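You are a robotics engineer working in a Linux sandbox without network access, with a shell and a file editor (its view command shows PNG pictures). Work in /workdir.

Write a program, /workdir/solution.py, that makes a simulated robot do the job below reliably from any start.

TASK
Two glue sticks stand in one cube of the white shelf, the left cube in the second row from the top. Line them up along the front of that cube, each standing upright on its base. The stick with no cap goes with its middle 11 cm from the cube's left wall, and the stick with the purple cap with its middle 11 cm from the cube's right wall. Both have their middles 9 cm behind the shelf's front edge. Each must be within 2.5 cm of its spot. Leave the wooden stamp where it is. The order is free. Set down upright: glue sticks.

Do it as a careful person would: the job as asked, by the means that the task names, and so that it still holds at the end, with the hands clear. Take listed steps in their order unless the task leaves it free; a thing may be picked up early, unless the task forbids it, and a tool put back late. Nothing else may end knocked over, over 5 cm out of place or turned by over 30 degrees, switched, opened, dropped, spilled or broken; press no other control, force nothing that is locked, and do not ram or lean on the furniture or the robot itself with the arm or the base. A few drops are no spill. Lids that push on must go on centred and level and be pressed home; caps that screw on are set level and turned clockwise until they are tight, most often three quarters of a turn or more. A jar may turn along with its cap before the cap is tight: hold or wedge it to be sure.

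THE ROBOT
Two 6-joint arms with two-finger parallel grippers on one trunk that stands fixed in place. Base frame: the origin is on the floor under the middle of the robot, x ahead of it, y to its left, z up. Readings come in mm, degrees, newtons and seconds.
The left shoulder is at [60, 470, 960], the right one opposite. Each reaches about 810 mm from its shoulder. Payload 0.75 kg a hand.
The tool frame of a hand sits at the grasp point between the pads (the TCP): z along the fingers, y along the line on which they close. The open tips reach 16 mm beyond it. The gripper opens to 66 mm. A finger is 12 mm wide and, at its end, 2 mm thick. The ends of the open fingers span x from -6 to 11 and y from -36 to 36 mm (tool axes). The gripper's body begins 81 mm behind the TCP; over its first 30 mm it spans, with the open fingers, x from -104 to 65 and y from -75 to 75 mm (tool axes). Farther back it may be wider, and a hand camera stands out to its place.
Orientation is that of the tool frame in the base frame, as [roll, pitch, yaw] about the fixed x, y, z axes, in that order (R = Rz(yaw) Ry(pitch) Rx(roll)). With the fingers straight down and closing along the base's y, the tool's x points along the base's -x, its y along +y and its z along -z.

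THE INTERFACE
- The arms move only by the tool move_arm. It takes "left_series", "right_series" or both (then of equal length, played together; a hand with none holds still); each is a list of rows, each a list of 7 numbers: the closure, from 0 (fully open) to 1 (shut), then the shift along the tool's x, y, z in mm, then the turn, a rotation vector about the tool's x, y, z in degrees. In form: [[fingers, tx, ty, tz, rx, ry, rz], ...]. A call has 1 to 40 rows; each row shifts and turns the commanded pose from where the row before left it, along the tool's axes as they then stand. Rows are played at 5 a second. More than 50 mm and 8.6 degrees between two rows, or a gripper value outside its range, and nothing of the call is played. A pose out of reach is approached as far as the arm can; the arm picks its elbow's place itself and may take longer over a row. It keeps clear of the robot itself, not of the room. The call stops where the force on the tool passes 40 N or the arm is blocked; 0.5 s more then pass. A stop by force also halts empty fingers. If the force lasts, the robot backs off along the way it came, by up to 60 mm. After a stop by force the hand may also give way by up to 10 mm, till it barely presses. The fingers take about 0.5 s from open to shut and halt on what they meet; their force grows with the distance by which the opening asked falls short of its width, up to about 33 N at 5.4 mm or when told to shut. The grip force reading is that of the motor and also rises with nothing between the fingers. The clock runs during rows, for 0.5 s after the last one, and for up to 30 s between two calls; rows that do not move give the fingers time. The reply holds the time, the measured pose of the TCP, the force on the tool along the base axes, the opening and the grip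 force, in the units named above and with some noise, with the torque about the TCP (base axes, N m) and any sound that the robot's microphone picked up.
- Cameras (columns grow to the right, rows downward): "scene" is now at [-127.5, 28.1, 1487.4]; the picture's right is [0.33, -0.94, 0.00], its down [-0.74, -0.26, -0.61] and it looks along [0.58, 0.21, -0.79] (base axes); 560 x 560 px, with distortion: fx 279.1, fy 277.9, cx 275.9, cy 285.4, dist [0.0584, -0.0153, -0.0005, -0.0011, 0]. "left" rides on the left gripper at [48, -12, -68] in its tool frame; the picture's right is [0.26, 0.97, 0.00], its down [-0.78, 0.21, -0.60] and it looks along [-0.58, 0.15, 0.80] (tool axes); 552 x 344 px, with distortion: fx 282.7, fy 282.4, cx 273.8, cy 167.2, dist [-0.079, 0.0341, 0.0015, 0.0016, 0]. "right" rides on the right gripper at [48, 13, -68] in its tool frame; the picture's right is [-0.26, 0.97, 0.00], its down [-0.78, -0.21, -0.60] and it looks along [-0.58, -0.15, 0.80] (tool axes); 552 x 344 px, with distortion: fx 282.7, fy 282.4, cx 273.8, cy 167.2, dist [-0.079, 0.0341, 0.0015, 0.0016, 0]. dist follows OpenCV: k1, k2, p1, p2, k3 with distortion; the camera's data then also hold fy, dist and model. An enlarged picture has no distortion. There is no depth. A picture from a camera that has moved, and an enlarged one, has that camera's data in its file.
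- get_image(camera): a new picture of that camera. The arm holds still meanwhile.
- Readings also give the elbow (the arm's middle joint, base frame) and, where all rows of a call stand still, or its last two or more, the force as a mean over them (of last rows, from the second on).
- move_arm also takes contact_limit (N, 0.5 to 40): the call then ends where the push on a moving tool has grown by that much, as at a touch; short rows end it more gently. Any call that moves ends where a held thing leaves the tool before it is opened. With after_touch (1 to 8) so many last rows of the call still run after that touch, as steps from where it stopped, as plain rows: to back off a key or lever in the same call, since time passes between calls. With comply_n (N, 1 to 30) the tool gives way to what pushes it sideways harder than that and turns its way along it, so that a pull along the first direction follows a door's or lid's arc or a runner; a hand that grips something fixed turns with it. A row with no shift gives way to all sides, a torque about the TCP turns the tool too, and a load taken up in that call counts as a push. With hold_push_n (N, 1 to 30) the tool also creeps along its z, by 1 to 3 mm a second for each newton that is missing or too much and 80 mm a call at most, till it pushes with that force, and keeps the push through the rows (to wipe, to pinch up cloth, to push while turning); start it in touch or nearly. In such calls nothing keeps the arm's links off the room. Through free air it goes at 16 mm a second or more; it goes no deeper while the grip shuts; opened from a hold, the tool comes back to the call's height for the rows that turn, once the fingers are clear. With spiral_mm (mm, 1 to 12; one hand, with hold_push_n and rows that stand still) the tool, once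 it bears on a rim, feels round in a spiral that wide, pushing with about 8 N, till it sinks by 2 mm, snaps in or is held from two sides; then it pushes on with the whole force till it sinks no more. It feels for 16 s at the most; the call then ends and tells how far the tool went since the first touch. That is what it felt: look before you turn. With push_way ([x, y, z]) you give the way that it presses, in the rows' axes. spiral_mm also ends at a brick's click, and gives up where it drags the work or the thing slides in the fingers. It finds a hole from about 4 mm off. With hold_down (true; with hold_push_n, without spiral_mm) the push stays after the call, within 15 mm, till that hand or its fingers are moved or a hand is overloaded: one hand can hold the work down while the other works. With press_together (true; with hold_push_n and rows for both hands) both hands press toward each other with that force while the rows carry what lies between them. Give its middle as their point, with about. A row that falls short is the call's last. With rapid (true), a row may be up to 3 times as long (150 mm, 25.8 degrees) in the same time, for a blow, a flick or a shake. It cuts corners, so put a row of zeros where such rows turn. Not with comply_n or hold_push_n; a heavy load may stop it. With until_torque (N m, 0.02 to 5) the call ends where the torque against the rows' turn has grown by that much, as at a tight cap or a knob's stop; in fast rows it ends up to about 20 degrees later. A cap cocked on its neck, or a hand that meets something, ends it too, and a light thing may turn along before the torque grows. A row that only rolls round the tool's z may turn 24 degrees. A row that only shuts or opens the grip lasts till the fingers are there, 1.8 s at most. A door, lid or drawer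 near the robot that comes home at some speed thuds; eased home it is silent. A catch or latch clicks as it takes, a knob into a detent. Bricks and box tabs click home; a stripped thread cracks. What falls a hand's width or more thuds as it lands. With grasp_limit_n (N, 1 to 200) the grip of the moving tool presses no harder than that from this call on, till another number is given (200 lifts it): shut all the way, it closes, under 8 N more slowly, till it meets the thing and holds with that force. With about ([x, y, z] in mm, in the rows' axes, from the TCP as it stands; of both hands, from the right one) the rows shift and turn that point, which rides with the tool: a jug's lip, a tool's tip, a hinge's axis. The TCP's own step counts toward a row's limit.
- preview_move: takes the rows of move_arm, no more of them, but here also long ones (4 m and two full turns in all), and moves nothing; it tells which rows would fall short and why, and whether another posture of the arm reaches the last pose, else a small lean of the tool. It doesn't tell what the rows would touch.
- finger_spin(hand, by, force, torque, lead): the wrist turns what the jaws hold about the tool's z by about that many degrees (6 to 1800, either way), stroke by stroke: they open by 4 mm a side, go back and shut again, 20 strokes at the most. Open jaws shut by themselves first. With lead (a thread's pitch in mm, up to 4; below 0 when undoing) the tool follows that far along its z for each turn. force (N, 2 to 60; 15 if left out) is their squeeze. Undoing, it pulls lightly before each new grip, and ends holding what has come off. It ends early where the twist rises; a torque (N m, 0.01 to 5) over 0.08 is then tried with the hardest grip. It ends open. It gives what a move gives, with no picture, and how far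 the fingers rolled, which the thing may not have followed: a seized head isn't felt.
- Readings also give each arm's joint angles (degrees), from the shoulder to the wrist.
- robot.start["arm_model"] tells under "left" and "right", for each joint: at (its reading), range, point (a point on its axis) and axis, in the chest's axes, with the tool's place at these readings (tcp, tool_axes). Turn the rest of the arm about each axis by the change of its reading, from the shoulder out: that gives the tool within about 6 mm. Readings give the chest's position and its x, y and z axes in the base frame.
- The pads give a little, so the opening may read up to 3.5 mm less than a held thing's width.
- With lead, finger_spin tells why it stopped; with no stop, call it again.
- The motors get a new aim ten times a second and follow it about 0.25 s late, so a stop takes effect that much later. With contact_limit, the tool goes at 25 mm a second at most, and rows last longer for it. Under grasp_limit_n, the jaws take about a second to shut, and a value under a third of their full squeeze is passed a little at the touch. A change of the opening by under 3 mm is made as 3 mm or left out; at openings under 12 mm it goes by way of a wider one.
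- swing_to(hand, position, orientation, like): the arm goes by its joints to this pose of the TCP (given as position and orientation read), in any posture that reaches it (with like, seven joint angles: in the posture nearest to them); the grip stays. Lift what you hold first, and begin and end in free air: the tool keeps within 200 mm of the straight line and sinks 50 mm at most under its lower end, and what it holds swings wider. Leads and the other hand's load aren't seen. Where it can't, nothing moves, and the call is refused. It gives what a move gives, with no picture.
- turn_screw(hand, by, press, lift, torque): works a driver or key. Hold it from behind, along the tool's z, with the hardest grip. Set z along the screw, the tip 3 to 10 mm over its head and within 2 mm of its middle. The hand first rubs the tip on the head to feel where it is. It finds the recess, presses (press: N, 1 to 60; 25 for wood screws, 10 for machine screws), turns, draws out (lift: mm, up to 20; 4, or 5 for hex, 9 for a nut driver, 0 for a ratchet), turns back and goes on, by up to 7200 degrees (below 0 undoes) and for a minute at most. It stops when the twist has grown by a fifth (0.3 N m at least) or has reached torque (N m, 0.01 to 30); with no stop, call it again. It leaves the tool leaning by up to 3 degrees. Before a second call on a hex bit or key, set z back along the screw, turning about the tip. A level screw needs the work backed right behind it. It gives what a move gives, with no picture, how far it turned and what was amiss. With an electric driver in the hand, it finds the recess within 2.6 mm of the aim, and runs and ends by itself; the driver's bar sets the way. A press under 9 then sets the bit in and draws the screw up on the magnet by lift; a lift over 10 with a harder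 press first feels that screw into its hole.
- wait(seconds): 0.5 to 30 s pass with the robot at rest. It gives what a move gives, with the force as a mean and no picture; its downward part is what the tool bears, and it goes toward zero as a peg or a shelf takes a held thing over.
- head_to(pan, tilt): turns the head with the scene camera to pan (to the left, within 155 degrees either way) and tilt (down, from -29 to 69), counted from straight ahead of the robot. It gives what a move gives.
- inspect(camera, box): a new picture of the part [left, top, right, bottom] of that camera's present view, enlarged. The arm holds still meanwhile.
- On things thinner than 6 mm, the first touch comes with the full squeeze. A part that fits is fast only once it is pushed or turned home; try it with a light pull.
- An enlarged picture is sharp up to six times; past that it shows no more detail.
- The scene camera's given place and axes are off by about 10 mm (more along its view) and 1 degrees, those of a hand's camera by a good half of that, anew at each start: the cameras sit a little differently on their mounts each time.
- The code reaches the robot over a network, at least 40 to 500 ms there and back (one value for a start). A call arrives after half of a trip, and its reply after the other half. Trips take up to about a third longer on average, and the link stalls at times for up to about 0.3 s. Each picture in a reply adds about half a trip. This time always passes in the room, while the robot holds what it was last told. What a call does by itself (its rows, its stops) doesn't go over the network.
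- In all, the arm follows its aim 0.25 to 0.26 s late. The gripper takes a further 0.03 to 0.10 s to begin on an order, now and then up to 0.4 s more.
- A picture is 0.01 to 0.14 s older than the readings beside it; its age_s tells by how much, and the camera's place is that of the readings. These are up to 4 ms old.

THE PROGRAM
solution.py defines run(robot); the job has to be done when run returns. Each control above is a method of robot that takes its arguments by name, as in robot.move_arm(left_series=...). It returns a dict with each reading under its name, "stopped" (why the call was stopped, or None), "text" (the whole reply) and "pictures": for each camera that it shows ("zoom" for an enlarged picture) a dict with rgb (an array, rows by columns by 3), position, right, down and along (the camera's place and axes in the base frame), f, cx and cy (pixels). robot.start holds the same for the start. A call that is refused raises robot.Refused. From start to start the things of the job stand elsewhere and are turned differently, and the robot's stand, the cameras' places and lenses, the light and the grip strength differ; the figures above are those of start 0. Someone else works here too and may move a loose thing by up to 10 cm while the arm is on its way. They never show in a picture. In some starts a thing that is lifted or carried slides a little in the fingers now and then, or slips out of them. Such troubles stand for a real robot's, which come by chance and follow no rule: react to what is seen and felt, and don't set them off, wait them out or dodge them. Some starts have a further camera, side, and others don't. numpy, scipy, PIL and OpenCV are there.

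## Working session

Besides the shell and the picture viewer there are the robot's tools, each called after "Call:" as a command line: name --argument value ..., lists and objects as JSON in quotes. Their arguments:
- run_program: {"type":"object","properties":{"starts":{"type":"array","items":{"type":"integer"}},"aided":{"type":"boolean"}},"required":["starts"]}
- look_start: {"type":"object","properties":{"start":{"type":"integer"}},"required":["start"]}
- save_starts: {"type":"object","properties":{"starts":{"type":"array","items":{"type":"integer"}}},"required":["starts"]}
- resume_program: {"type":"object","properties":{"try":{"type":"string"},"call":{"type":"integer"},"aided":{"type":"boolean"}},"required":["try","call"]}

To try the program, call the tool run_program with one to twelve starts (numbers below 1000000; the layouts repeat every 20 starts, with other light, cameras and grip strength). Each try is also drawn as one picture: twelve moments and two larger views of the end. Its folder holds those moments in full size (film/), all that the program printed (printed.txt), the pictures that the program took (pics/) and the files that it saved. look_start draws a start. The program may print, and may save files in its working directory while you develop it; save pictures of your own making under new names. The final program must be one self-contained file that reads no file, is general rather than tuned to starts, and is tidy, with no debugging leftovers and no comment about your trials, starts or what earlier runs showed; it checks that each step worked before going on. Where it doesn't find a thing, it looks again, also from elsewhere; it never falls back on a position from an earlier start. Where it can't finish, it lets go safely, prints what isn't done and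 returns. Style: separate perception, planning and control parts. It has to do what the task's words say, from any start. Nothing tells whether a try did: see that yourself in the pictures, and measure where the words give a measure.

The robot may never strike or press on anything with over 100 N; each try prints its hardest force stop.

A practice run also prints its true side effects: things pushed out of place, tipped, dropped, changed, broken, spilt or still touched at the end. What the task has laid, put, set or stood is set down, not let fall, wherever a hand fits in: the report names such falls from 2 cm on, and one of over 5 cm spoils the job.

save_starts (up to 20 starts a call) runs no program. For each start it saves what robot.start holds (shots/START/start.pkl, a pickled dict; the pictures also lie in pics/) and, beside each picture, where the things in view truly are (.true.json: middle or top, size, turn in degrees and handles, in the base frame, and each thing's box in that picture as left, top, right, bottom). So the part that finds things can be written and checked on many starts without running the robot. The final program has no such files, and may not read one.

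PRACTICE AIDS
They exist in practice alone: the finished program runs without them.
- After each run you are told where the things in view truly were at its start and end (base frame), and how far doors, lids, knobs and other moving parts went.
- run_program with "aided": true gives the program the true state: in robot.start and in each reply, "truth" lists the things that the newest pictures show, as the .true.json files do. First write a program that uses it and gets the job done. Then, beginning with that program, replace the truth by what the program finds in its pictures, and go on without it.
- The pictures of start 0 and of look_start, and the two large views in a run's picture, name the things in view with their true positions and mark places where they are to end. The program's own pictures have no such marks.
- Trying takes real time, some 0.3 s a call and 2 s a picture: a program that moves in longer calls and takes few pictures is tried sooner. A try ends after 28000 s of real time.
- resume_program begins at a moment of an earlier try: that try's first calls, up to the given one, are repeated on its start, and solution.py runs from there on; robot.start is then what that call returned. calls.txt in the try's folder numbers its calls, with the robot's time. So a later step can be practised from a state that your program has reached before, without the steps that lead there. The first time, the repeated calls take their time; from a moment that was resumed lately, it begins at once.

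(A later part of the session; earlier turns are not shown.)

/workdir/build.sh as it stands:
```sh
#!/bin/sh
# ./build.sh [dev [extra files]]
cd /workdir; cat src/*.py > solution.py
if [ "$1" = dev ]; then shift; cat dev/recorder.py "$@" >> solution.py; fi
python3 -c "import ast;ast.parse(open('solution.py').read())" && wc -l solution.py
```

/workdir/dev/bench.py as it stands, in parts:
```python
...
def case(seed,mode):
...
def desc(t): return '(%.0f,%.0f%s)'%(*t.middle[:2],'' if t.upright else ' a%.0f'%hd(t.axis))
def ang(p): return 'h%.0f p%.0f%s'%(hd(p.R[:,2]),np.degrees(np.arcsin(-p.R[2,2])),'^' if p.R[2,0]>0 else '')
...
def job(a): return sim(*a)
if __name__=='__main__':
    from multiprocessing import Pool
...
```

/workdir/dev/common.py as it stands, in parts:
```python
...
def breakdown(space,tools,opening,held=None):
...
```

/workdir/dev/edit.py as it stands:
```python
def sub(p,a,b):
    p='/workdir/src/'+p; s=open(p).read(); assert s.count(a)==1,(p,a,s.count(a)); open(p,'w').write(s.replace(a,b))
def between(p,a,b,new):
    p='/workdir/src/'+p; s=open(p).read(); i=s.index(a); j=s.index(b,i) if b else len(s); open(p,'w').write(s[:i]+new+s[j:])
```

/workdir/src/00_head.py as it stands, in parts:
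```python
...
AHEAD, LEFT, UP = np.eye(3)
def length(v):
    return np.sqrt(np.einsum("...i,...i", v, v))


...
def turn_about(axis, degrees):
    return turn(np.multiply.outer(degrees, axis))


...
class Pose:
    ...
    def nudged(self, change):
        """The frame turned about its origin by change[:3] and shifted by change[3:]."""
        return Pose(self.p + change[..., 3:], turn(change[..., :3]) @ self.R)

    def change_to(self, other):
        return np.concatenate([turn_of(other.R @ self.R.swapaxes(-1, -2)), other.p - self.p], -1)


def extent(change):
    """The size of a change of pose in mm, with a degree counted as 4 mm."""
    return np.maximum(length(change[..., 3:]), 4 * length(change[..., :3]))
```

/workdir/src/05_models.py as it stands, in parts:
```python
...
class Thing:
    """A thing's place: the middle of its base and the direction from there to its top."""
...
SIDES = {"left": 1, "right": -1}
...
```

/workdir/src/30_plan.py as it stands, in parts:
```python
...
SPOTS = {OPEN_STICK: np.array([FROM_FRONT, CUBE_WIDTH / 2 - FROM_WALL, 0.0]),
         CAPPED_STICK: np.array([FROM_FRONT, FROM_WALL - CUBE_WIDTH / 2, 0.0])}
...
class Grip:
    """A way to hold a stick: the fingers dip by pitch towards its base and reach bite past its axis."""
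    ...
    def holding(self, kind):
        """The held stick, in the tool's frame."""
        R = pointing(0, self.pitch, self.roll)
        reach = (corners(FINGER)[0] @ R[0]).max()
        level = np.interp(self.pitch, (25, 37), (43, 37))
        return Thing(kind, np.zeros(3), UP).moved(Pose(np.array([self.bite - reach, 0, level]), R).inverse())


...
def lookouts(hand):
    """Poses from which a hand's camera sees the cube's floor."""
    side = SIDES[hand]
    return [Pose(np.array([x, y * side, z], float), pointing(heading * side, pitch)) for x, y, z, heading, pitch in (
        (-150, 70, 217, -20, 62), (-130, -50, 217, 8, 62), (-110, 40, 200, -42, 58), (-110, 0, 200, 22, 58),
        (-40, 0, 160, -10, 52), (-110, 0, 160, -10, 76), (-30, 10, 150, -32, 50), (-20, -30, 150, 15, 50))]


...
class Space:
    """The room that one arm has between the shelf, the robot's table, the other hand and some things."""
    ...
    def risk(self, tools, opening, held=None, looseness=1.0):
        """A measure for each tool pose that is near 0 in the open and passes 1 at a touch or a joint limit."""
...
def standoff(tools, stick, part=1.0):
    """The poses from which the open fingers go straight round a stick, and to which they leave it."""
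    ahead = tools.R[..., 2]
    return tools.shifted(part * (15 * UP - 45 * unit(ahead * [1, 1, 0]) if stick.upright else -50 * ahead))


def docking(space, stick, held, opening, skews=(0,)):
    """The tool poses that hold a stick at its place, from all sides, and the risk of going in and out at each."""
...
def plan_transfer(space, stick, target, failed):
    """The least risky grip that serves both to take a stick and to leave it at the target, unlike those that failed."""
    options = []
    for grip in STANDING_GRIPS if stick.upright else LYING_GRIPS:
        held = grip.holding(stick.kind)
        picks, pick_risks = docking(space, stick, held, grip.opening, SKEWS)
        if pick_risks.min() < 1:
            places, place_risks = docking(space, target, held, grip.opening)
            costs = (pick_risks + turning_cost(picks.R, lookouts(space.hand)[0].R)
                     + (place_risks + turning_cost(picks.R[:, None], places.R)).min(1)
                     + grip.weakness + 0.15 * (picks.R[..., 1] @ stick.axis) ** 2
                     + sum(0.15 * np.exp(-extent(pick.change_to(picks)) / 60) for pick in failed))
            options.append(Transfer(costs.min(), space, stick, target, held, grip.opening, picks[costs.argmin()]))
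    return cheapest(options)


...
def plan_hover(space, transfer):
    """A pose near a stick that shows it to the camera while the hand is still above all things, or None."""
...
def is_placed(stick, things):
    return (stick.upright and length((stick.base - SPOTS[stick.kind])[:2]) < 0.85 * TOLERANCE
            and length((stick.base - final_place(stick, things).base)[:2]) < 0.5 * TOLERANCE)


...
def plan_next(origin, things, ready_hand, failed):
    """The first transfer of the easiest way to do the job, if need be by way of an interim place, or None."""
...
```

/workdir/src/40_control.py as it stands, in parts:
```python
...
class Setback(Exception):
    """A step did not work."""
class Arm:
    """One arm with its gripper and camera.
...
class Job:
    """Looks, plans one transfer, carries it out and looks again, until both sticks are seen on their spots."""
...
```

```bash
cd /workdir && cat > /tmp/d.py <<'E'
__name__='x'; exec(open('/workdir/dev/bench.py').read())
for seed in (11,60):
    origin,T,t=case(seed,'moved'); print([desc(x) for x in T.values()])
    tr=plan_next(origin,list(T.values()),'left',[]); sp=Space(origin,'left',T.values()); hov=plan_hover(sp,tr) or lookouts('left')[0]; end=standoff(tr.pick,tr.stick)
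    print(hov.p,ang(hov),breakdown(sp,hov,tr.opening)); print(end.p,ang(end),breakdown(sp,end,tr.opening))
    for s in (.25,.5,.75): print(breakdown(sp,hov.nudged(s*hov.change_to(end)),tr.opening))
origin,T,t=case(43,'moved'); print([desc(x) for x in T.values()])
for h in SIDES:
    sp=Space(origin,h,T.values()); best=[]
    for g in [Grip(p,0,b,o) for p in (19,22,25,31,37) for b,o in ((13,36),(6,29))]:
        tools,_=docking(sp,t,g.holding(t.kind),g.opening); r=sp.risk(tools,g.opening); best.append((r.min(),g,tools[r.argmin()]))
    r,g,tool=min(best,key=lambda x:x[0]); print(h,r,g,ang(tool),breakdown(sp,tool,g.opening))
E
sed -i "s/^__name__='x'; /import sys; sys.argv=sys.argv[:1]; /" /tmp/d.py; sed -i "s/^if __name__=='__main__':/if len(sys.argv)>2:/" dev/bench.py; python3 /tmp/d.py
```

```text
['(240,-32)', '(90,-59)', '(329,-0)']
[125.5 -32.3 112. ] h0 p45  slack 44 bend 41 q4 60 q6 97 up 46
[198.4 -39.8  52. ] h10 p53 rple cap:10@[ 65   9 -68] slack 32 bend 50 q4 42 q6 82 up 65
 slack 46 bend 42 q4 56 q6 93 up 50
floor:link8 14 slack 48 bend 44 q4 51 q6 90 up 55
floor:link9 12 rple cap:-1@[ 65  -9 -68] slack 43 bend 47 q4 46 q6 86 up 60
['(257,-79)', '(90,-59)', '(336,-0)']
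[143.5 -58.8 112. ] h-10 p45  slack 39 bend 34 q4 58 q6 86 up 48
[214.6 -71.4  52. ] h-10 p53 floor:link10 10 rple cap:13@[  65   -9 -100] slack 30 bend 38 q4 35 q6 59 up 66
floor:link7 9 slack 39 bend 34 q4 53 q6 80 up 52
floor:link8 5 rple cap:11@[ 65  -9 -68] slack 39 bend 34 q4 47 q6 73 up 56
floor:link9 5 rple cap:4@[ 65  -9 -68] slack 41 bend 36 q4 41 q6 66 up 61
['(90,59)', '(282,-120)', '(292,-32)']
left 8087.194009147404 Grip(pitch=37, roll=0, bite=13, opening=36) h-0 p37 wall:-27@[ -30  -76 -104] wall:link0 11 rple cap:9@[ 8 18 16] slack -27 bend 62 q4 50 q6 73 up 94
right 4.243686173081121 Grip(pitch=19, roll=0, bite=6, opening=29) h-30 p19 wall:link11 -6 floor:4@[ 65 -28 -68] rple cap:5@[  8 -15  16] slack 5 bend 66 q4 83 q6 120 up 79
```

```bash
cd /workdir && python3 - <<'E'
exec(open('dev/edit.py').read())
sub('30_plan.py','''+ sum(0.15 * np.exp(-extent(pick.change_to(picks)) / 60) for pick in failed))''','''+ 0.15 * sum(np.exp(-extent(pick.change_to(picks)) / 100) for pick in failed) ** 2)''')
E
cat > dev/f_misc.py <<'E'

# ---- faults: stale sightings (as if moved after the look), and a stop while carrying ----
_survey, _follow2, _n = Job.survey, Arm.follow, dict(survey=0, carry=0)
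def _stale(s):
    _survey(s); _n['survey'] += 1
    rnd = np.random.default_rng(int(abs(s.robot.start['right_position'][1] * 10)) + _n['survey'])
    if _n['survey'] in (1, 4):
        for k in SPOTS:
            t = s.things[k]
            while not is_placed(t, s.things.values()):
                b = t.base + turn_about(UP, rnd.uniform(0, 360)) @ AHEAD * rnd.uniform(20, 100)
                if abs(b[1]) < 120 and 20 < b[0] < 240 and all(length(b - u.base) > 45 for u in s.things.values() if u is not t):
                    s.things[k] = Thing(k, b, UP); break
def _stop(s, poses, pace):
    if s.holding:
        _n['carry'] += 1
        if _n['carry'] == 1:
            _follow2(s, poses[:40], pace); raise Setback('(injected) stop')
    _follow2(s, poses, pace)
Job.survey, Arm.follow = _stale, _stop
E
./build.sh dev dev/f_misc.py
```

```text
1352 solution.py
```

Call:
run_program --starts '[61,72,73]' --aided true

```text
start 61: the program ran to its end; ended at 275 s after 166 calls; force stops 0; side effects: none; picture: runs/017_start61/film.png
truly, at the start (base frame, mm): glue stick middle [586.0, -18.0, 784.0], turned -147.0 degrees; second left craft shelf cube top [539.0, -122.0, 743.0], turned -90.0 degrees; glue stick middle [505.0, -223.0, 784.0], turned -90.0 degrees; glue cap middle [505.0, -223.0, 813.0], turned -90.0 degrees; glue stick knob middle [505.0, -223.0, 747.0], turned to -0.0 degrees (shut 0.0, open 1800.0); tall glass middle [467.0, -58.0, 1170.0], turned -84.0 degrees; star stamp middle [605.0, -123.0, 756.0], turned -90.0 degrees; glue middle [586.0, -18.0, 811.0], slid to 8.0 (shut 0.0, open 20.0); construction paper middle [454.0, -470.0, 743.0], its own corners [[372.0, -360.0, 743.0], [384.0, -588.0, 743.0], [536.0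, -581.0, 743.0], [524.0, -352.0, 743.0]], 100% lying open; food box middle [439.0, -478.0, 1126.0], turned -90.0 degrees; construction paper middle [461.0, -475.0, 743.0], its own corners [[393.0, -355.0, 743.0], [377.0, -584.0, 743.0], [529.0, -594.0, 743.0], [545.0, -366.0, 743.0]], 100% lying open; construction paper middle [468.0, -480.0, 744.0], its own corners [[390.0, -367.0, 744.0], [394.0, -596.0, 744.0], [546.0, -593.0, 744.0], [542.0, -364.0, 744.0]], 100% lying open; art brush middle [475.0, -77.0, 1222.0], turned -67.0 degrees; construction paper middle [475.0, -485.0, 744.0], its own corners [[414.0, -362.0, 744.0], [385.0, -590.0, 744.0], [536.0, -608.0, 744.0], [564.0, -380.0, 744.0]], 100% lying open; art brush middle [485.0, -70.0, 1222.0], turned -35.0 degrees; glue stick knob middle [586.0, -18.0, 747.0], turned to 720.0 degrees (shut 0.0, open 1800.0)
truly, at the end (base frame, mm): glue stick middle [438.0, -60.0, 784.0], turned -166.0 degrees; second left craft shelf cube top [539.0, -122.0, 743.0], turned -90.0 degrees; glue stick middle [438.0, -180.0, 784.0], turned -80.0 degrees; glue cap middle [438.0, -180.0, 813.0], turned -80.0 degrees; food box middle [439.0, -478.0, 1126.0], turned -90.0 degrees; glue stick knob middle [438.0, -180.0, 747.0], turned to -0.0 degrees (shut 0.0, open 1800.0); lid middle [439.0, -478.0, 1155.0], turned -90.0 degrees; glue middle [438.0, -60.0, 811.0], slid to 8.0 (shut 0.0, open 20.0); tall glass middle [467.0, -58.0, 1170.0], turned -84.0 degrees; glue stick knob middle [438.0, -60.0, 747.0], turned to 719.9 degrees (shut 0.0, open 1800.0); art brush middle [475.0, -77.0, 1222.0], turned -67.0 degrees
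truly, parts that move: glue stick knob turns from 0 (shut) to 1800 (open) degrees: -0 at the start, -0 to -0 on the way, -0 at the end; glue slides from 0 (shut) to 20 (open) mm: 8 at the start, 8 to 8 on the way, 8 at the end; glue stick knob turns from 0 (shut) to 1800 (open) degrees: 720 at the start, 720 to 720 on the way, 720 at the end; glue stick knob turns from 0 (shut) to 1800 (open) degrees: -0 at the start, -0 to -0 on the way, -0 at the end; glue stick knob turns from 0 (shut) to 1800 (open) degrees: 0 at the start, 0 to 0 on the way, 0 at the end; glue stick knob turns from 0 (shut) to 1800 (open) degrees: 0 at the start, 0 to 0 on the way, 0 at the end; glue stick knob turns from 0 (shut) to 1800 (open) degrees: 0 at the start, 0 to 0 on the way, 0 at the end; glue stick knob turns from 0 (shut) to 1800 (open) degrees: 0 at the start, 0 to 0 on the way, 0 at the end
Looking again: the glue stick with no cap is not where it was.
Looking again: (injected) stop.
Looking again: the glue stick with no cap is not where it was.
Both glue sticks stand on their spots.
calls 166 cpu 35

start 72: the program ran to its end; ended at 227 s after 160 calls; force stops 0; side effects: none; picture: runs/017_start72/film.png
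truly, at the start (base frame, mm): glue stick middle [460.0, -109.0, 784.0], turned 145.0 degrees; second left craft shelf cube top [539.0, -73.0, 743.0], turned -90.0 degrees; glue stick middle [498.0, -173.0, 784.0], turned -90.0 degrees; glue middle [460.0, -109.0, 811.0], slid to 8.0 (shut 0.0, open 20.0); glue stick knob middle [460.0, -109.0, 747.0], turned to 720.0 degrees (shut 0.0, open 1800.0); tall glass middle [467.0, -8.0, 1170.0], turned -84.0 degrees; glue cap middle [498.0, -173.0, 813.0], turned -90.0 degrees; art brush middle [475.0, -28.0, 1222.0], turned -67.0 degrees; glue stick knob middle [498.0, -173.0, 747.0], turned to -0.0 degrees (shut 0.0, open 1800.0); art brush middle [480.0, 7.0, 1220.0], turned 11.0 degrees; art brush middle [489.0, -3.0, 1222.0], turned 13.0 degrees; food box middle [439.0, -428.0, 1126.0], turned -90.0 degrees; star stamp middle [598.0, -73.0, 756.0], turned -90.0 degrees; lid middle [439.0, -428.0, 1155.0], turned -90.0 degrees; construction paper middle [454.0, -420.0, 743.0], its own corners [[372.0, -310.0, 743.0], [384.0, -538.0, 743.0], [536.0, -531.0, 743.0], [524.0, -302.0, 743.0]], 100% lying open; construction paper middle [461.0, -425.0, 743.0], its own corners [[393.0, -305.0, 743.0], [377.0, -534.0, 743.0], [529.0, -545.0, 743.0], [545.0, -316.0, 743.0]], 100% lying open
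truly, at the end (base frame, mm): glue stick middle [438.0, -13.0, 784.0], turned 133.0 degrees; second left craft shelf cube top [539.0, -73.0, 743.0], turned -90.0 degrees; glue stick middle [438.0, -128.0, 784.0], turned -60.0 degrees; food box middle [439.0, -428.0, 1126.0], turned -90.0 degrees; lid middle [439.0, -428.0, 1155.0], turned -90.0 degrees; glue cap middle [438.0, -128.0, 813.0], turned -60.0 degrees; glue stick knob middle [438.0, -128.0, 747.0], turned to 0.1 degrees (shut 0.0, open 1800.0); construction paper middle [454.0, -420.0, 743.0], its own corners [[372.0, -310.0, 743.0], [384.0, -538.0, 743.0], [536.0, -531.0, 743.0], [524.0, -302.0, 743.0]], 100% lying open; construction paper middle [461.0, -425.0, 743.0], its own corners [[393.0, -305.0, 743.0], [377.0, -534.0, 743.0], [529.0, -545.0, 743.0], [545.0, -316.0, 743.0]], 100% lying open; glue middle [438.0, -13.0, 811.0], slid to 8.0 (shut 0.0, open 20.0); construction paper middle [468.0, -430.0, 744.0], its own corners [[390.0, -317.0, 744.0], [394.0, -546.0, 744.0], [546.0, -543.0, 744.0], [542.0, -314.0, 744.0]], 100% lying open; construction paper middle [475.0, -435.0, 744.0], its own corners [[414.0, -312.0, 744.0], [385.0, -540.0, 744.0], [536.0, -558.0, 744.0], [564.0, -330.0, 744.0]], 100% lying open
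truly, parts that move: glue slides from 0 (shut) to 20 (open) mm: 8 at the start, 8 to 8 on the way, 8 at the end; glue stick knob turns from 0 (shut) to 1800 (open) degrees: 720 at the start, 720 to 720 on the way, 720 at the end; glue stick knob turns from 0 (shut) to 1800 (open) degrees: -0 at the start, -0 to -0 on the way, -0 at the end; glue stick knob turns from 0 (shut) to 1800 (open) degrees: 720 at the start, 720 to 720 on the way, 720 at the end; glue stick knob turns from 0 (shut) to 1800 (open) degrees: 720 at the start, 720 to 720 on the way, 720 at the end; glue stick knob turns from 0 (shut) to 1800 (open) degrees: 720 at the start, 720 to 720 on the way, 720 at the end; glue stick knob turns from 0 (shut) to 1800 (open) degrees: 720 at the start, 720 to 720 on the way, 720 at the end; glue stick knob turns from 0 (shut) to 1800 (open) degrees: 720 at the start, 720 to 720 on the way, 720 at the end
Looking again: the glue stick with no cap is not where it was.
Looking again: (injected) stop.
Looking again: the glue stick with the purple cap is not where it was.
Both glue sticks stand on their spots.
calls 160 cpu 34

start 73: the program ran to its end; ended at 223 s after 163 calls; force stops 0; side effects: none; picture: runs/017_start73/film.png
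truly, at the start (base frame, mm): glue stick middle [424.0, 159.0, 784.0], turned -141.0 degrees; second left craft shelf cube top [539.0, 27.0, 743.0], turned -90.0 degrees; glue stick middle [539.0, -25.0, 784.0], turned -90.0 degrees; tall glass middle [467.0, 92.0, 1170.0], turned -84.0 degrees; lid middle [439.0, -328.0, 1155.0], turned -90.0 degrees; glue cap middle [539.0, -25.0, 813.0], turned -90.0 degrees; glue middle [424.0, 159.0, 811.0], slid to 8.0 (shut 0.0, open 20.0); glue stick knob middle [539.0, -25.0, 747.0], turned to -0.0 degrees (shut 0.0, open 1800.0); glue stick knob middle [424.0, 159.0, 747.0], turned to 720.0 degrees (shut 0.0, open 1800.0); construction paper middle [454.0, -320.0, 743.0], its own corners [[372.0, -210.0, 743.0], [384.0, -438.0, 743.0], [536.0, -431.0, 743.0], [524.0, -202.0, 743.0]], 100% lying open; construction paper middle [461.0, -325.0, 743.0], its own corners [[393.0, -205.0, 743.0], [377.0, -434.0, 743.0], [529.0, -445.0, 743.0], [545.0, -216.0, 743.0]], 100% lying open; construction paper middle [468.0, -330.0, 744.0], its own corners [[390.0, -217.0, 744.0], [394.0, -446.0, 744.0], [546.0, -443.0, 744.0], [542.0, -214.0, 744.0]], 100% lying open; construction paper middle [475.0, -335.0, 744.0], its own corners [[414.0, -212.0, 744.0], [385.0, -440.0, 744.0], [536.0, -458.0, 744.0], [564.0, -230.0, 744.0]], 100% lying open
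truly, at the end (base frame, mm): glue stick middle [439.0, 84.0, 784.0], turned -164.0 degrees; second left craft shelf cube top [539.0, 27.0, 743.0], turned -90.0 degrees; glue stick middle [436.0, -33.0, 784.0], turned -90.0 degrees; lid middle [439.0, -328.0, 1155.0], turned -90.0 degrees; glue middle [439.0, 84.0, 811.0], slid to 8.0 (shut 0.0, open 20.0); construction paper middle [454.0, -320.0, 743.0], its own corners [[372.0, -210.0, 743.0], [384.0, -438.0, 743.0], [536.0, -431.0, 743.0], [524.0, -202.0, 743.0]], 100% lying open; construction paper middle [461.0, -325.0, 743.0], its own corners [[393.0, -205.0, 743.0], [377.0, -434.0, 743.0], [529.0, -445.0, 743.0], [545.0, -216.0, 743.0]], 100% lying open; tall glass middle [467.0, 92.0, 1170.0], turned -84.0 degrees; construction paper middle [468.0, -330.0, 744.0], its own corners [[390.0, -217.0, 744.0], [394.0, -446.0, 744.0], [546.0, -443.0, 744.0], [542.0, -214.0, 744.0]], 100% lying open; construction paper middle [475.0, -335.0, 744.0], its own corners [[414.0, -212.0, 744.0], [385.0, -440.0, 744.0], [536.0, -458.0, 744.0], [564.0, -230.0, 744.0]], 100% lying open; glue cap middle [436.0, -33.0, 813.0], turned -90.0 degrees; glue stick knob middle [439.0, 84.0, 747.0], turned to 720.1 degrees (shut 0.0, open 1800.0)
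truly, parts that move: glue slides from 0 (shut) to 20 (open) mm: 8 at the start, 8 to 8 on the way, 8 at the end; glue stick knob turns from 0 (shut) to 1800 (open) degrees: -0 at the start, -0 to -0 on the way, -0 at the end; glue stick knob turns from 0 (shut) to 1800 (open) degrees: 720 at the start, 720 to 720 on the way, 720 at the end; glue stick knob turns from 0 (shut) to 1800 (open) degrees: 720 at the start, 720 to 720.1 on the way, 720.1 at the end; glue stick knob turns from 0 (shut) to 1800 (open) degrees: 720 at the start, 720 to 720 on the way, 720 at the end; glue stick knob turns from 0 (shut) to 1800 (open) degrees: 720 at the start, 720 to 720 on the way, 720 at the end; glue stick knob turns from 0 (shut) to 1800 (open) degrees: 720 at the start, 720 to 720 on the way, 720 at the end; glue stick knob turns from 0 (shut) to 1800 (open) degrees: 720 at the start, 720 to 720 on the way, 720 at the end
Looking again: the glue stick with the purple cap is not where it was.
Looking again: (injected) stop.
Looking again: the glue stick with no cap is not where it was.
Both glue sticks stand on their spots.
calls 163 cpu 31
```

```bash
cd /workdir && python3 dev/summ.py 017 | uniq | cut -c1-220
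```

```text
017_start61 cube 335 -125 s296 e15 L56ocs e11 L55ocs 
  #16 r o(171,40)>(90,59) c0.01 o50 h-0 p45 
   !! #21 approach RAISED Setback('the glue stick with no cap is not where it was') L57ocs 
  #26 r c(160,-101)>(90,-59) c0.04 o50 h-30 p37 aim[-3 -2  0] aim[-3 -2  0] w17.9 ih(0 0.4 -1 t0)g18 
   !! #46 carry RAISED Setback('(injected) stop') e9 L57ocs 
  #66 r c(103,-54)>(90,-59) c0.06 o50 h-60 p45 aim[-3 -3  1] aim[-2 -3  0] w17.9 ih(-0 0.2 -3 t4)g16 ih(-0 0.3 -3 t4)g24 ih(0 0.4 -2 t4)g0 e10 L60ocs 
  #108 r o(227,71)>(90,59) c0.10 o50 h-0 p45 e9 
   !! #113 approach RAISED Setback('the glue stick with no cap is not where it was') L57ocs 
  #118 r o(243,107)>(90,59) c0.16 o50 h30 p31 aim[-4 -4  0] aim[-4 -4  1] w17.5 e10 ih(2 0.1 -0 t0)g21 ih(2 0.3 -0 t0)g25 ih(2 0.2 -0 t0)g1 L58ocs
017_start72 cube 350 -74 s297 e11 e10 L66ocs L56ocs 
  #16 r o(37,-70)>(90,59) c0.01 o50 h-10 p45 
   !! #19 approach RAISED Setback('the glue stick with no cap is not where it was') L65ocs 
  #23 r o(115,-36)>(90,59) c0.04 o50 h10 p45 aim[0 1 1] aim[-1  1  1] w17.3 ih(3 0.0 -1 t0)g15 
   !! #43 carry RAISED Setback('(injected) stop') L67ocs 
  #62 r o(93,18)>(90,59) c0.06 o50 h40 p61 aim[0 1 0] aim[-1  0  1] w17.6 ih(2 0.0 1 t0)g17 ih(2 0.0 1 t0)g19 ih(2 0.1 1 t0)g1 L65ocs 
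  #100 r c(164,-41)>(90,-59) c0.12 o36 h-20 p53 
   !! #105 approach RAISED Setback('the glue stick with the purple cap is not where it was') L66ocs 
  #110 r c(153,-100)>(90,-59) c0.09 o50 h-50 p45 aim[-1 -1  1] aim[-1 -1  2] w17.3 ih(2 -0.4 -2 t0)g16 ih(2 -0.3 -2 t0)g23 ih(2 -0.3 -2 t0)g1 L66ocs
017_start73 cube 349 32 s308 e13 e13 L45ocs L44ocs 
  #16 l c(185,-88)>(90,-59) c0.03 o50 h-30 p37 
   !! #21 approach RAISED Setback('the glue stick with the purple cap is not where it was') L57ocs 
  #27 l o(78,132)>(90,59) c0.05 o50 h60 p37 aim[-4  2  1] aim[-5  1  1] w17.5 ih(2 0.2 -1 t0)g18 
   !! #47 carry RAISED Setback('(injected) stop') L55ocs 
  #66 l c(195,-54)>(90,-59) c0.09 o50 h-20 p45 aim[-1  3  0] aim[-2  4  0] e9 w17.8 ih(-1 -0.1 -1 t0)g16 ih(-1 0.0 -1 t0)g26 ih(-1 0.2 -0 t0)g-0 L56ocs 
  #112 l o(23,56)>(90,59) c0.02 o50 h-10 p45 
   !! #115 approach RAISED Setback('the glue stick with no cap is not where it was') L56ocs 
  #118 l o(83,80)>(90,59) c0.07 o50 h30 p53 aim[-3  2  0] aim[-4  2  0] w17.5 ih(1 0.1 -1 t0)g16 ih(1 0.1 -1 t0)g23 ih(1 0.0 -1 t0)g-0 L58ocs
```

```bash
cd /workdir && ls && cat build.sh && cat src/00_head.py src/05_models.py src/10_edges.py
```

```text
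build.sh
dev
keep
pics
runs
shots
solution.py
src
start0
#!/bin/sh
# ./build.sh [dev [extra files]]
cd /workdir; cat src/*.py > solution.py
if [ "$1" = dev ]; then shift; cat dev/recorder.py "$@" >> solution.py; fi
python3 -c "import ast;ast.parse(open('solution.py').read())" && wc -l solution.py
"""Line up two glue sticks along the front of a shelf cube.

Lengths are in mm and angles in degrees. Unless said otherwise, places are given in the cube's frame: its origin is
the middle of the front edge of the cube's floor, x points into the cube, y to the left and z up.
"""
from contextlib import suppress
from dataclasses import dataclass, replace
from functools import cached_property
from itertools import product
from operator import itemgetter

import cv2
import numpy as np
from scipy.ndimage import gaussian_filter1d
from scipy.optimize import least_squares
from scipy.spatial.transform import Rotation
from scipy.special import expit

# ======================================================================================================================
# Geometry
# ======================================================================================================================

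AHEAD, LEFT, UP = np.eye(3)


def length(v):
    return np.sqrt(np.einsum("...i,...i", v, v))


def unit(v):
    return v / np.maximum(length(v), 1e-9)[..., None]


def angle(a, b):
    return np.degrees(np.arccos(np.clip(np.einsum("...i,...i", unit(a), unit(b)), -1, 1)))


def turn(rotvec):
    """The rotation matrices of rotation vectors."""
    rotvec = np.asarray(rotvec, float)
    return Rotation.from_rotvec(rotvec.reshape(-1, 3), degrees=True).as_matrix().reshape(*rotvec.shape, 3)


def turn_of(matrix):
    """The rotation vectors of rotation matrices."""
    return Rotation.from_matrix(matrix.reshape(-1, 3, 3)).as_rotvec(degrees=True).reshape(matrix.shape[:-1])


def turn_about(axis, degrees):
    return turn(np.multiply.outer(degrees, axis))


def pointing(heading, pitch, roll=0.0):
    """The axes of a tool whose fingers point along a heading and dip by a pitch."""
    return turn_about(UP, heading) @ turn_about(LEFT, 90.0 + pitch) @ turn_about(UP, roll)


def grid(*axes):
    return np.stack(np.meshgrid(*axes, indexing="ij"), -1).reshape(-1, len(axes)).astype(float)


@dataclass
class Pose:
    """A rigid frame, or an array of frames: origin and axes (as columns)."""
    p: np.ndarray
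    R: np.ndarray

    def __getitem__(self, index):
        return Pose(self.p[index], self.R[index])

    def __matmul__(self, other):
        return Pose(self.p + (self.R @ other.p[..., None])[..., 0], self.R @ other.R)

    def inverse(self):
        back = self.R.swapaxes(-1, -2)
        return Pose(-(back @ self.p[..., None])[..., 0], back)

    def place(self, points):
        """Where points, given in this frame, lie."""
        return points @ self.R.swapaxes(-1, -2) + (self.p if self.p.ndim == 1 else self.p[..., None, :])

    def shifted(self, shift):
        return Pose(self.p + shift, self.R)

    def nudged(self, change):
        """The frame turned about its origin by change[:3] and shifted by change[3:]."""
        return Pose(self.p + change[..., 3:], turn(change[..., :3]) @ self.R)

    def change_to(self, other):
        return np.concatenate([turn_of(other.R @ self.R.swapaxes(-1, -2)), other.p - self.p], -1)


def extent(change):
    """The size of a change of pose in mm, with a degree counted as 4 mm."""
    return np.maximum(length(change[..., 3:]), 4 * length(change[..., :3]))


# ======================================================================================================================
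# Models of the shelf, the things and the robot
# ======================================================================================================================

CUBE_WIDTH, CUBE_HEIGHT, CUBE_DEPTH = 337.5, 336.5, 388.0
BOARD, POST, POST_LEAD = 16.0, 38.0, 2.5
CUBE_LEVEL = POST + 2 * (CUBE_HEIGHT + BOARD)

# Colours as (log of red over green, log of blue over green), relative to white.
PINK, PURPLE, GREEN, WOOD = (0.52, 0.2), (0.26, 0.6), (-0.5, -0.15), (0.2, -0.32)


@dataclass(frozen=True)
class Kind:
    """A thing seen as a cylinder with coloured bands: (from, to, cover at from, cover at to, colour)."""
    name: str
    radius: float
    height: float
    bands: tuple


def label(colour):
    return (0, 8, 1, 1, colour), (9.3, 18.5, 1, 0, GREEN), (49.8, 55.7, 0, 1, colour)


OPEN_STICK = Kind("glue stick with no cap", 9.5, 79.0, label(PINK))
CAPPED_STICK = Kind("glue stick with the purple cap", 10.0, 80.0, label(PURPLE) + ((59, 80, 1, 1, PURPLE),))
STAMP = Kind("wooden stamp", 19.0, 27.0, ((5, 27, 1, 0.9, WOOD),))
KINDS = (CAPPED_STICK, OPEN_STICK, STAMP)


@dataclass
class Thing:
    """A thing's place: the middle of its base and the direction from there to its top."""
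    kind: Kind
    base: np.ndarray
    axis: np.ndarray

    @property
    def upright(self):
        return angle(self.axis, UP) < 20

    @property
    def middle(self):
        return self.base + self.axis * self.kind.height / 2

    @property
    def frame(self):
        return Pose(self.base, pointing(np.degrees(np.arctan2(self.axis[1], self.axis[0])), angle(UP, self.axis) - 90))

    @property
    def hull(self):
        """Points on the thing's surface."""
        ring = turn_about(UP, np.arange(0, 360, 45)) @ AHEAD * self.kind.radius
        return self.frame.place(np.linspace(ring, ring + UP * self.kind.height, 4).reshape(-1, 3))

    def moved(self, pose):
        return Thing(self.kind, pose.place(self.base), pose.R @ self.axis)


SIDES = {"left": 1, "right": -1}
SHOULDER = np.array([60.0, 470.0, 960.0])
UPPER_ARM, FOREARM, HAND = 305.8, 300.0, 200.0
TABLE_EDGE, TABLE_TOP = 170.0, 833.0
FULL_OPENING = 66.0

# The parts of the gripper in the tool's frame, each as cross-sections (z, least x, most x, least y, most y).
FINGER = [(15.6, -1.7, 8, 0.1, 2.1), (-36, -20.5, 18.2, 5.2, 24.6), (-55, -28, 30, 7, 28), (-80, -21, 21, 9, 29)]
RAIL = [(-81, -22, 22, -76, 76), (-104, -30, 30, -76, 76)]
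BRACKET = [(-97, -122, -30, -21, 21), (-140, -122, -30, -21, 21)]
HAND_CAMERA = [(-68, 38, 65, -28, 28), (-100, 38, 65, -28, 28)]


def corners(sections):
    return np.array([[(x0, y0, z), (x1, y0, z), (x1, y1, z), (x0, y1, z)] for z, x0, x1, y0, y1 in sections], float)


def fingers(opening):
    return [(corners(FINGER) + LEFT * opening / 2) * [1, side, 1] for side in (1, -1)]


class Posture:
    """How an arm stands, with its elbow up, when its tool has a pose (or each of an array of poses)."""

    def __init__(self, shoulder, tool):
        self.shoulder, self.tool = shoulder, tool
        self.wrist = tool.p - HAND * tool.R[..., 2]
        self.reach = self.wrist - shoulder
        self.side = unit(np.cross(UP, self.reach))
        span = length(self.reach)[..., None]
        along = (span ** 2 + UPPER_ARM ** 2 - FOREARM ** 2) / (2 * span)
        above = np.sqrt(np.maximum(UPPER_ARM ** 2 - along ** 2, 0))
        self.elbow = shoulder + (along * self.reach + above * np.cross(self.reach, self.side)) / span
        self.forearm = unit(self.wrist - self.elbow)
        self.hinge = unit(np.cross(self.forearm, tool.R[..., 2]))
        links = [UP, self.elbow - shoulder, self.forearm, tool.R[..., 2]]
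        self.bends = np.array([angle(a, b) for a, b in zip(links, links[1:])])

    def slack(self):
        """What is left to the nearest joint limit or singular posture, in weighted degrees."""
        shoulder, elbow, wrist = self.bends
        rolls = np.maximum(angle(self.side, self.hinge), angle(self.hinge, self.tool.R[..., 1]))
        return np.minimum.reduce([2 * (81 - shoulder), elbow - 10, 165 - elbow, 1.5 * (wrist - 8), 122 - wrist,
                                  0.6 * (170 - rolls), (length(self.reach[..., :2]) - 80) / 3])

    def flips(self):
        """Whether, along a row of poses, the forearm would have to roll through its end stop."""
        roll = angle(self.side, self.hinge) * np.sign(self.hinge[..., 2])
        return np.abs(np.diff(roll)).max(-1) > 150

    def with_offsets(self, offsets):
        """The tool's pose when the six joints stand a little off."""
        axes = np.array([UP, self.side, self.side, self.forearm, self.hinge, self.tool.R[:, 2]])
        levers = np.array([self.reach, self.reach, self.wrist - self.elbow])
        wrist = self.wrist + np.radians(offsets[:3]) @ np.cross(axes[:3], levers)
        R = turn(offsets @ axes) @ self.tool.R
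        return Pose(wrist + HAND * R[:, 2], R)


# ======================================================================================================================
# Perception: pictures, the shelf, and where the hands truly are
# ======================================================================================================================

class View:
    """An undistorted picture with its pinhole camera."""

    def __init__(self, picture):
        self.f, self.centre = picture["f"], np.array([picture["cx"], picture["cy"]])
        axes = np.column_stack([picture["right"], picture["down"], picture["along"]])
        self.pose = Pose(np.array(picture["position"], float), turn(turn_of(axes)))
        rgb = np.ascontiguousarray(picture["rgb"])
        self.size = np.array(rgb.shape[1::-1])
        if picture.get("dist") is not None:
            pinhole = np.array([[self.f, 0, self.centre[0]], [0, self.f, self.centre[1]], [0, 0, 1]])
            lens = pinhole.copy()
            lens[1, 1] = picture.get("fy", self.f)
            maps = cv2.initUndistortRectifyMap(lens, np.array(picture["dist"], float), None, pinhole,
                                               tuple(self.size.tolist()), cv2.CV_32FC1)
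            rgb = cv2.remap(rgb, *maps, cv2.INTER_CUBIC, borderMode=cv2.BORDER_REPLICATE)
        self.log_rgb = np.log(cv2.GaussianBlur(rgb.astype(np.float32), (0, 0), 0.6) + 12.0)
        self.hidden = np.zeros(rgb.shape[:2], bool)

    @cached_property
    def colour(self):
        """Each pixel's colour, relative to the picture's prevailing white."""
        ratios = self.log_rgb[..., [0, 2]] - self.log_rgb[..., [1]]
        return ratios - np.median(ratios[~self.hidden], 0)

    def pixels(self, local):
        """Where points, given in the camera's own frame, show."""
        return self.centre + self.f * local[..., :2] / np.maximum(local[..., 2:], 1.0)

    def rays(self, pixels):
        """The directions in which the camera looks at pixels."""
        flat = (pixels - self.centre) / self.f
        return unit(np.concatenate([flat, np.ones_like(flat[..., :1])], -1)) @ self.pose.R.T

    def sample(self, image, pixels, outside):
        at = np.rint(pixels).astype(int)
        within = np.clip(at, 0, self.size - 1)
        return np.where((at == within).all(-1), image[within[..., 1], within[..., 0]], outside)

    def shows(self, pixels):
        return ~self.sample(self.hidden, pixels, True)

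    def hide(self, local):
        """Mark as hidden what lies behind the hull of points, given in the camera's own frame."""
        pixels = np.rint(self.pixels(local[local[:, 2] > 4])).astype(np.int32)
        if len(pixels) > 2:
            mask = cv2.fillConvexPoly(np.zeros(self.hidden.shape, np.uint8), cv2.convexHull(pixels), 1)
            self.hidden |= cv2.dilate(mask, np.ones((5, 5), np.uint8)) > 0

    def hide_thing(self, thing):
        self.hide(self.pose.inverse().place(thing.hull))

    def hide_fingers(self, mount, opening):
        for finger in fingers(opening):
            for near, far in zip(finger, finger[1:]):
                self.hide(mount.inverse().place(np.linspace(near, far, 12).reshape(-1, 3)))


def interpolate(image, pixels):
    flat = pixels.reshape(len(pixels), -1, 2).astype(np.float32)
    values = cv2.remap(image, flat, None, cv2.INTER_LINEAR, borderMode=cv2.BORDER_REPLICATE)
    return values.reshape(pixels.shape[:-1] + image.shape[2:])


def find_mount(views, nominal):
    """Where a hand camera truly sits on its tool, from the outline of the dark, fully open fingers."""
    view, brightness = views[0], np.mean([view.log_rgb.mean(2) for view in views], 0)
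    points, outward = [], []
    for tip, root in (nominal.inverse().place(finger[:2]) for finger in fingers(FULL_OPENING)):
        inside = view.pixels((0.7 * tip + 0.3 * root).mean(0))
        for start, end, count in ((tip[0], root[0], 8), (tip[0], tip[1], 4), (tip[2], root[2], 8)):
            normal = unit(view.pixels(end) - view.pixels(start))[::-1] * [-1, 1]
            points += [start + part * (end - start) for part in np.linspace(0.05, 0.8, count)]
            outward += [normal * np.sign(normal @ (view.pixels(start) - inside))] * count
    shift = np.zeros(3)
    for step, steps, gap in ((1.2, 14, 3.0), (0.5, 8, 2.0), (0.15, 6, 1.5)):
        span = step * np.arange(-steps, steps + 1)
        shifts = shift + grid(span, span, 1.7 * span)
        pixels, across = view.pixels(np.array(points) - shifts[:, None]), gap * np.array(outward)
        contrast = interpolate(brightness, pixels + across) - interpolate(brightness, pixels - across)
        shift = shifts[np.tanh(contrast).sum(1).argmax()]
    return nominal.shifted(nominal.R @ shift)


def shelf_edges():
    """The edges of the shelf's cubes, and which of them are inner corners."""
    edges, creases = [], []
    for column, row in product(range(2), range(-1, 2)):
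        ys = np.array([-0.5, 0.5]) * CUBE_WIDTH - column * (CUBE_WIDTH + BOARD)
        zs = np.array([0, CUBE_HEIGHT]) + row * (CUBE_HEIGHT + BOARD)
        fronts = (-POST_LEAD, 0) if column else (0, -POST_LEAD)
        edges += [[(x, ys[0], z), (x, ys[1], z)] for x, z in product((0, CUBE_DEPTH), zs)]
        edges += [[(x, y, zs[0]), (x, y, zs[1])] for front, y in zip(fronts, ys) for x in (front, CUBE_DEPTH)]
        edges += [[(0, y, z), (CUBE_DEPTH, y, z)] for y, z in product(ys, zs)]
        creases += [False] * 8 + [True] * 4
    for y in (CUBE_WIDTH / 2 + POST, -1.5 * CUBE_WIDTH - BOARD - POST):
        edges.append([(-POST_LEAD, y, -CUBE_HEIGHT), (-POST_LEAD, y, 2 * CUBE_HEIGHT)])
        creases.append(False)
    return np.array(edges, float), np.array(creases)


SHELF_EDGES, SHELF_CREASES = shelf_edges()
PIECE = 22
LEAST_SUPPORT = 15


def seen_through_front(points, eye):
    """Which points of the shelf's edges an eye sees through the opening of their own cube."""
    spacing, origin = np.array([CUBE_WIDTH, CUBE_HEIGHT]) + BOARD, np.array([0.0, CUBE_HEIGHT / 2])
    middle = origin + np.rint((points[..., 1:] - origin) / spacing) * spacing
    part = np.clip(-eye[0] / np.maximum(points[..., :1] - eye[0], 1e-6), 0, 1)
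    entry = eye[1:] + part * (points[..., 1:] - eye[1:])
    inside = (np.abs(entry - middle) < (spacing - BOARD) / 2).all(-1)
    return np.where(points[..., 0] < 1e-6, eye[0] < 0, inside)


def edge_pieces(view, camera):
    """The shelf's visible edges, cut into pieces of PIECE pixels: their middles, directions and sorts."""
    points = np.linspace(SHELF_EDGES[:, 0], SHELF_EDGES[:, 1], 150, axis=1)
    local = camera.inverse().place(points)
    pixels = view.pixels(local)
    shown = (local[..., 2] > 15) & view.shows(pixels) & seen_through_front(points, camera.p)
    run = np.cumsum(length(np.diff(pixels, axis=1)) * (shown[:, 1:] & shown[:, :-1]), 1)
    begins = np.diff((run + PIECE / 2) // PIECE, axis=1, prepend=0) > 0
    edge, index = np.nonzero(begins & (run[:, -1:] - run > PIECE / 4))
    return points[edge, index], unit(pixels[edge, index + 1] - pixels[edge, index]), SHELF_CREASES[edge]


def edge_candidates(view, middles, directions, creases, reach):
    """The offsets across each piece at which the picture has a sharp step (or a dark crease), and their weights."""
    across, along = np.arange(-reach - 3, reach + 4), np.linspace(-0.45, 0.45, 11) * PIECE
    spots = (middles[:, None, None] + across[:, None, None] * (directions[:, ::-1] * [-1, 1])[:, None, None]
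             + along[:, None] * directions[:, None, None])
    profile = interpolate(view.log_rgb, spots).mean(2)
    grey = profile.mean(2, keepdims=True)
    profile = np.concatenate([grey, 1.5 * (profile - grey)], 2)
    fine, coarse = (length(gaussian_filter1d(profile, width, 1, order=1)) for width in (1.0, 3.5))
    dark = 4 * gaussian_filter1d(np.gradient(grey[..., 0], axis=1), 2.0, 1, order=1)
    strength = np.where(creases[:, None], dark, fine - 0.9 * coarse)
    before, here, after = strength[:, :-2], strength[:, 1:-1], strength[:, 2:]
    peak = (here > before) & (here >= after) & (here > 0) & view.shows(spots[:, 1:-1, ::5]).all(2)
    weights = np.where(peak, here ** 2 / (here ** 2 + 0.006 ** 2), 0.0)
    offsets = across[1:-1] + np.clip((after - before) / np.maximum(4 * here - 2 * before - 2 * after, 1e-9), -1, 1)
    best = np.argsort(-weights, axis=1)[:, :6]
    return np.take_along_axis(offsets, best, 1), np.take_along_axis(weights, best, 1)


def covariance(degrees, mm):
    return np.diag(np.concatenate([np.broadcast_to(degrees, 3), np.broadcast_to(mm, 3)]) ** 2.0)


def align(view, camera, spread, tries=150):
    """The nudge of a camera's pose that lays the shelf's edges on the picture's, given its prior covariance.

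    Returns the nudge, its covariance, and how well the picture supports it.
    """
    stiffness = np.linalg.inv(spread)
    guesses = np.random.default_rng(0).multivariate_normal(np.zeros(6), 1.5 * spread, tries)
    change = np.zeros(6)
    for doubt in (None, 4.0, 2.0):
        points, directions, creases = edge_pieces(view, camera.nudged(change))
        if len(points) < 4:
            return np.zeros(6), spread, 0.0
        middles = view.pixels(camera.nudged(change).inverse().place(points))
        moved = view.pixels(camera.nudged(change + 0.05 * np.eye(6)).inverse().place(points))
        slopes = np.einsum("ni,jni->nj", directions[:, ::-1] * [-1, 1], moved - middles) / 0.05
        doubt = doubt or np.sqrt(np.median(np.einsum("ni,ij,nj->n", slopes, spread, slopes)))
        offsets, weights = edge_candidates(view, middles, directions, creases, int(4 + 3 * doubt))
        outer = (slopes[:, :, None] * slopes[:, None]).reshape(-1, 36)
        for blur in np.geomspace(max(0.6 * doubt, 1.2), 1.6 if doubt > 4 else 1.0, 14):
            expected = (guesses - change) @ slopes.T
            likely = weights * np.exp(-0.5 * ((offsets - expected[..., None]) / blur) ** 2)
            share = likely / (likely.sum(2, keepdims=True) + 0.15) / (1.5 * blur) ** 2
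            information = stiffness + (share.sum(2) @ outer).reshape(-1, 6, 6)
            pull = (share * (offsets + (slopes @ change)[:, None])).sum(2) @ slopes
            guesses = np.linalg.solve(information, pull[..., None])[..., 0]
        support = (np.log1p(likely.max(2) / 0.3) - 0.5).sum(1) - 0.5 * (guesses @ stiffness * guesses).sum(1)
        best = support.argmax()
        change, guesses = guesses[best], guesses[[best]]
    return change, np.linalg.inv(information[best]), support[best]


def find_cube(views):
    """The place of the cube's origin in the base frame that suits all views best, and its support."""
    def fit(view, origin, mm, tries):
        change, _, support = align(view, view.pose.shifted(-origin), covariance(2.5, (mm, mm, 8)), tries)
        return support, origin - change[3:] * [1, 1, 0]

    candidates = []
    for view in views:
        fits = [fit(view, origin, 35, 40) for origin in grid(range(280, 530, 80), range(-320, 330, 80), CUBE_LEVEL)]
        candidates += [origin for _, origin in sorted(fits, key=lambda found: -found[0])[:3]]
    results = []
    for origin in candidates:
        supports, origins = zip(*(fit(view, origin, 12, 80) for view in views))
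        weights = np.maximum(supports, 0.1)
        results.append((np.average(origins, 0, weights), weights.sum()))
    return max(results, key=lambda result: result[1])


class HandEye:
    """Turns an arm's readings into true poses, with a Kalman filter that is fed by pictures of the shelf.

    Its state: the offsets of the six joints, the turn of the camera on its mount, and the shelf's turn and shift.
    """
    DOUBTS = np.array([0.7, 0.6, 0.6, 2.5, 1.5, 2.8, 0.5, 0.5, 0.5, 1.0, 8.0, 8.0, 3.0])
    UNEXPLAINED = covariance(0.25, 1.2)

    def __init__(self, shoulder, origin, nominal_mount):
        self.shoulder, self.origin = shoulder, origin
        self.nominal_mount = self.mount = nominal_mount
        self.views = []
        self.state, self.spread = np.zeros(len(self.DOUBTS)), np.diag(self.DOUBTS ** 2)

    def tool(self, reading, state=None):
        """The true pose of the tool for a pose that is read in the base frame."""
        state = self.state if state is None else state
        true = Posture(self.shoulder, reading).with_offsets(state[:6])
        return Pose(state[10:], turn_about(UP, state[9])) @ true.shifted(-self.origin)

    def camera(self, reading, state=None):
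        state = self.state if state is None else state
        return self.tool(reading, state) @ Pose(np.zeros(3), turn(state[6:9])) @ self.mount

    def reading_for(self, tool):
        """The reading at which the tool truly has this pose."""
        reading = tool.shifted(self.origin)
        for _ in range(4):
            reading = reading.nudged(self.tool(reading).change_to(tool))
        return reading

    def learn(self, view, reading):
        """Take in a picture of the shelf made with open fingers. Sets the view's pose and returns its support."""
        self.views.append(view)
        self.mount = find_mount(self.views, self.nominal_mount)
        view.hide_fingers(self.mount, FULL_OPENING)
        camera = self.camera(reading)
        slopes = np.column_stack([camera.change_to(self.camera(reading, self.state + 0.1 * step)) / 0.1
                                  for step in np.eye(len(self.state))])
        before = slopes @ self.spread @ slopes.T + self.UNEXPLAINED
        change, after, support = align(view, camera, before)
        if support > LEAST_SUPPORT:
            gain = self.spread @ slopes.T @ np.linalg.inv(before)
            self.state = self.state + gain @ change
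            self.spread = self.spread + gain @ (after - before) @ gain.T
        view.pose = camera.nudged(change)
        return support


def tool_reading(reply, hand):
    return Pose(np.array(reply[hand + "_position"], float),
                Rotation.from_euler("xyz", reply[hand + "_orientation"], degrees=True).as_matrix())
```

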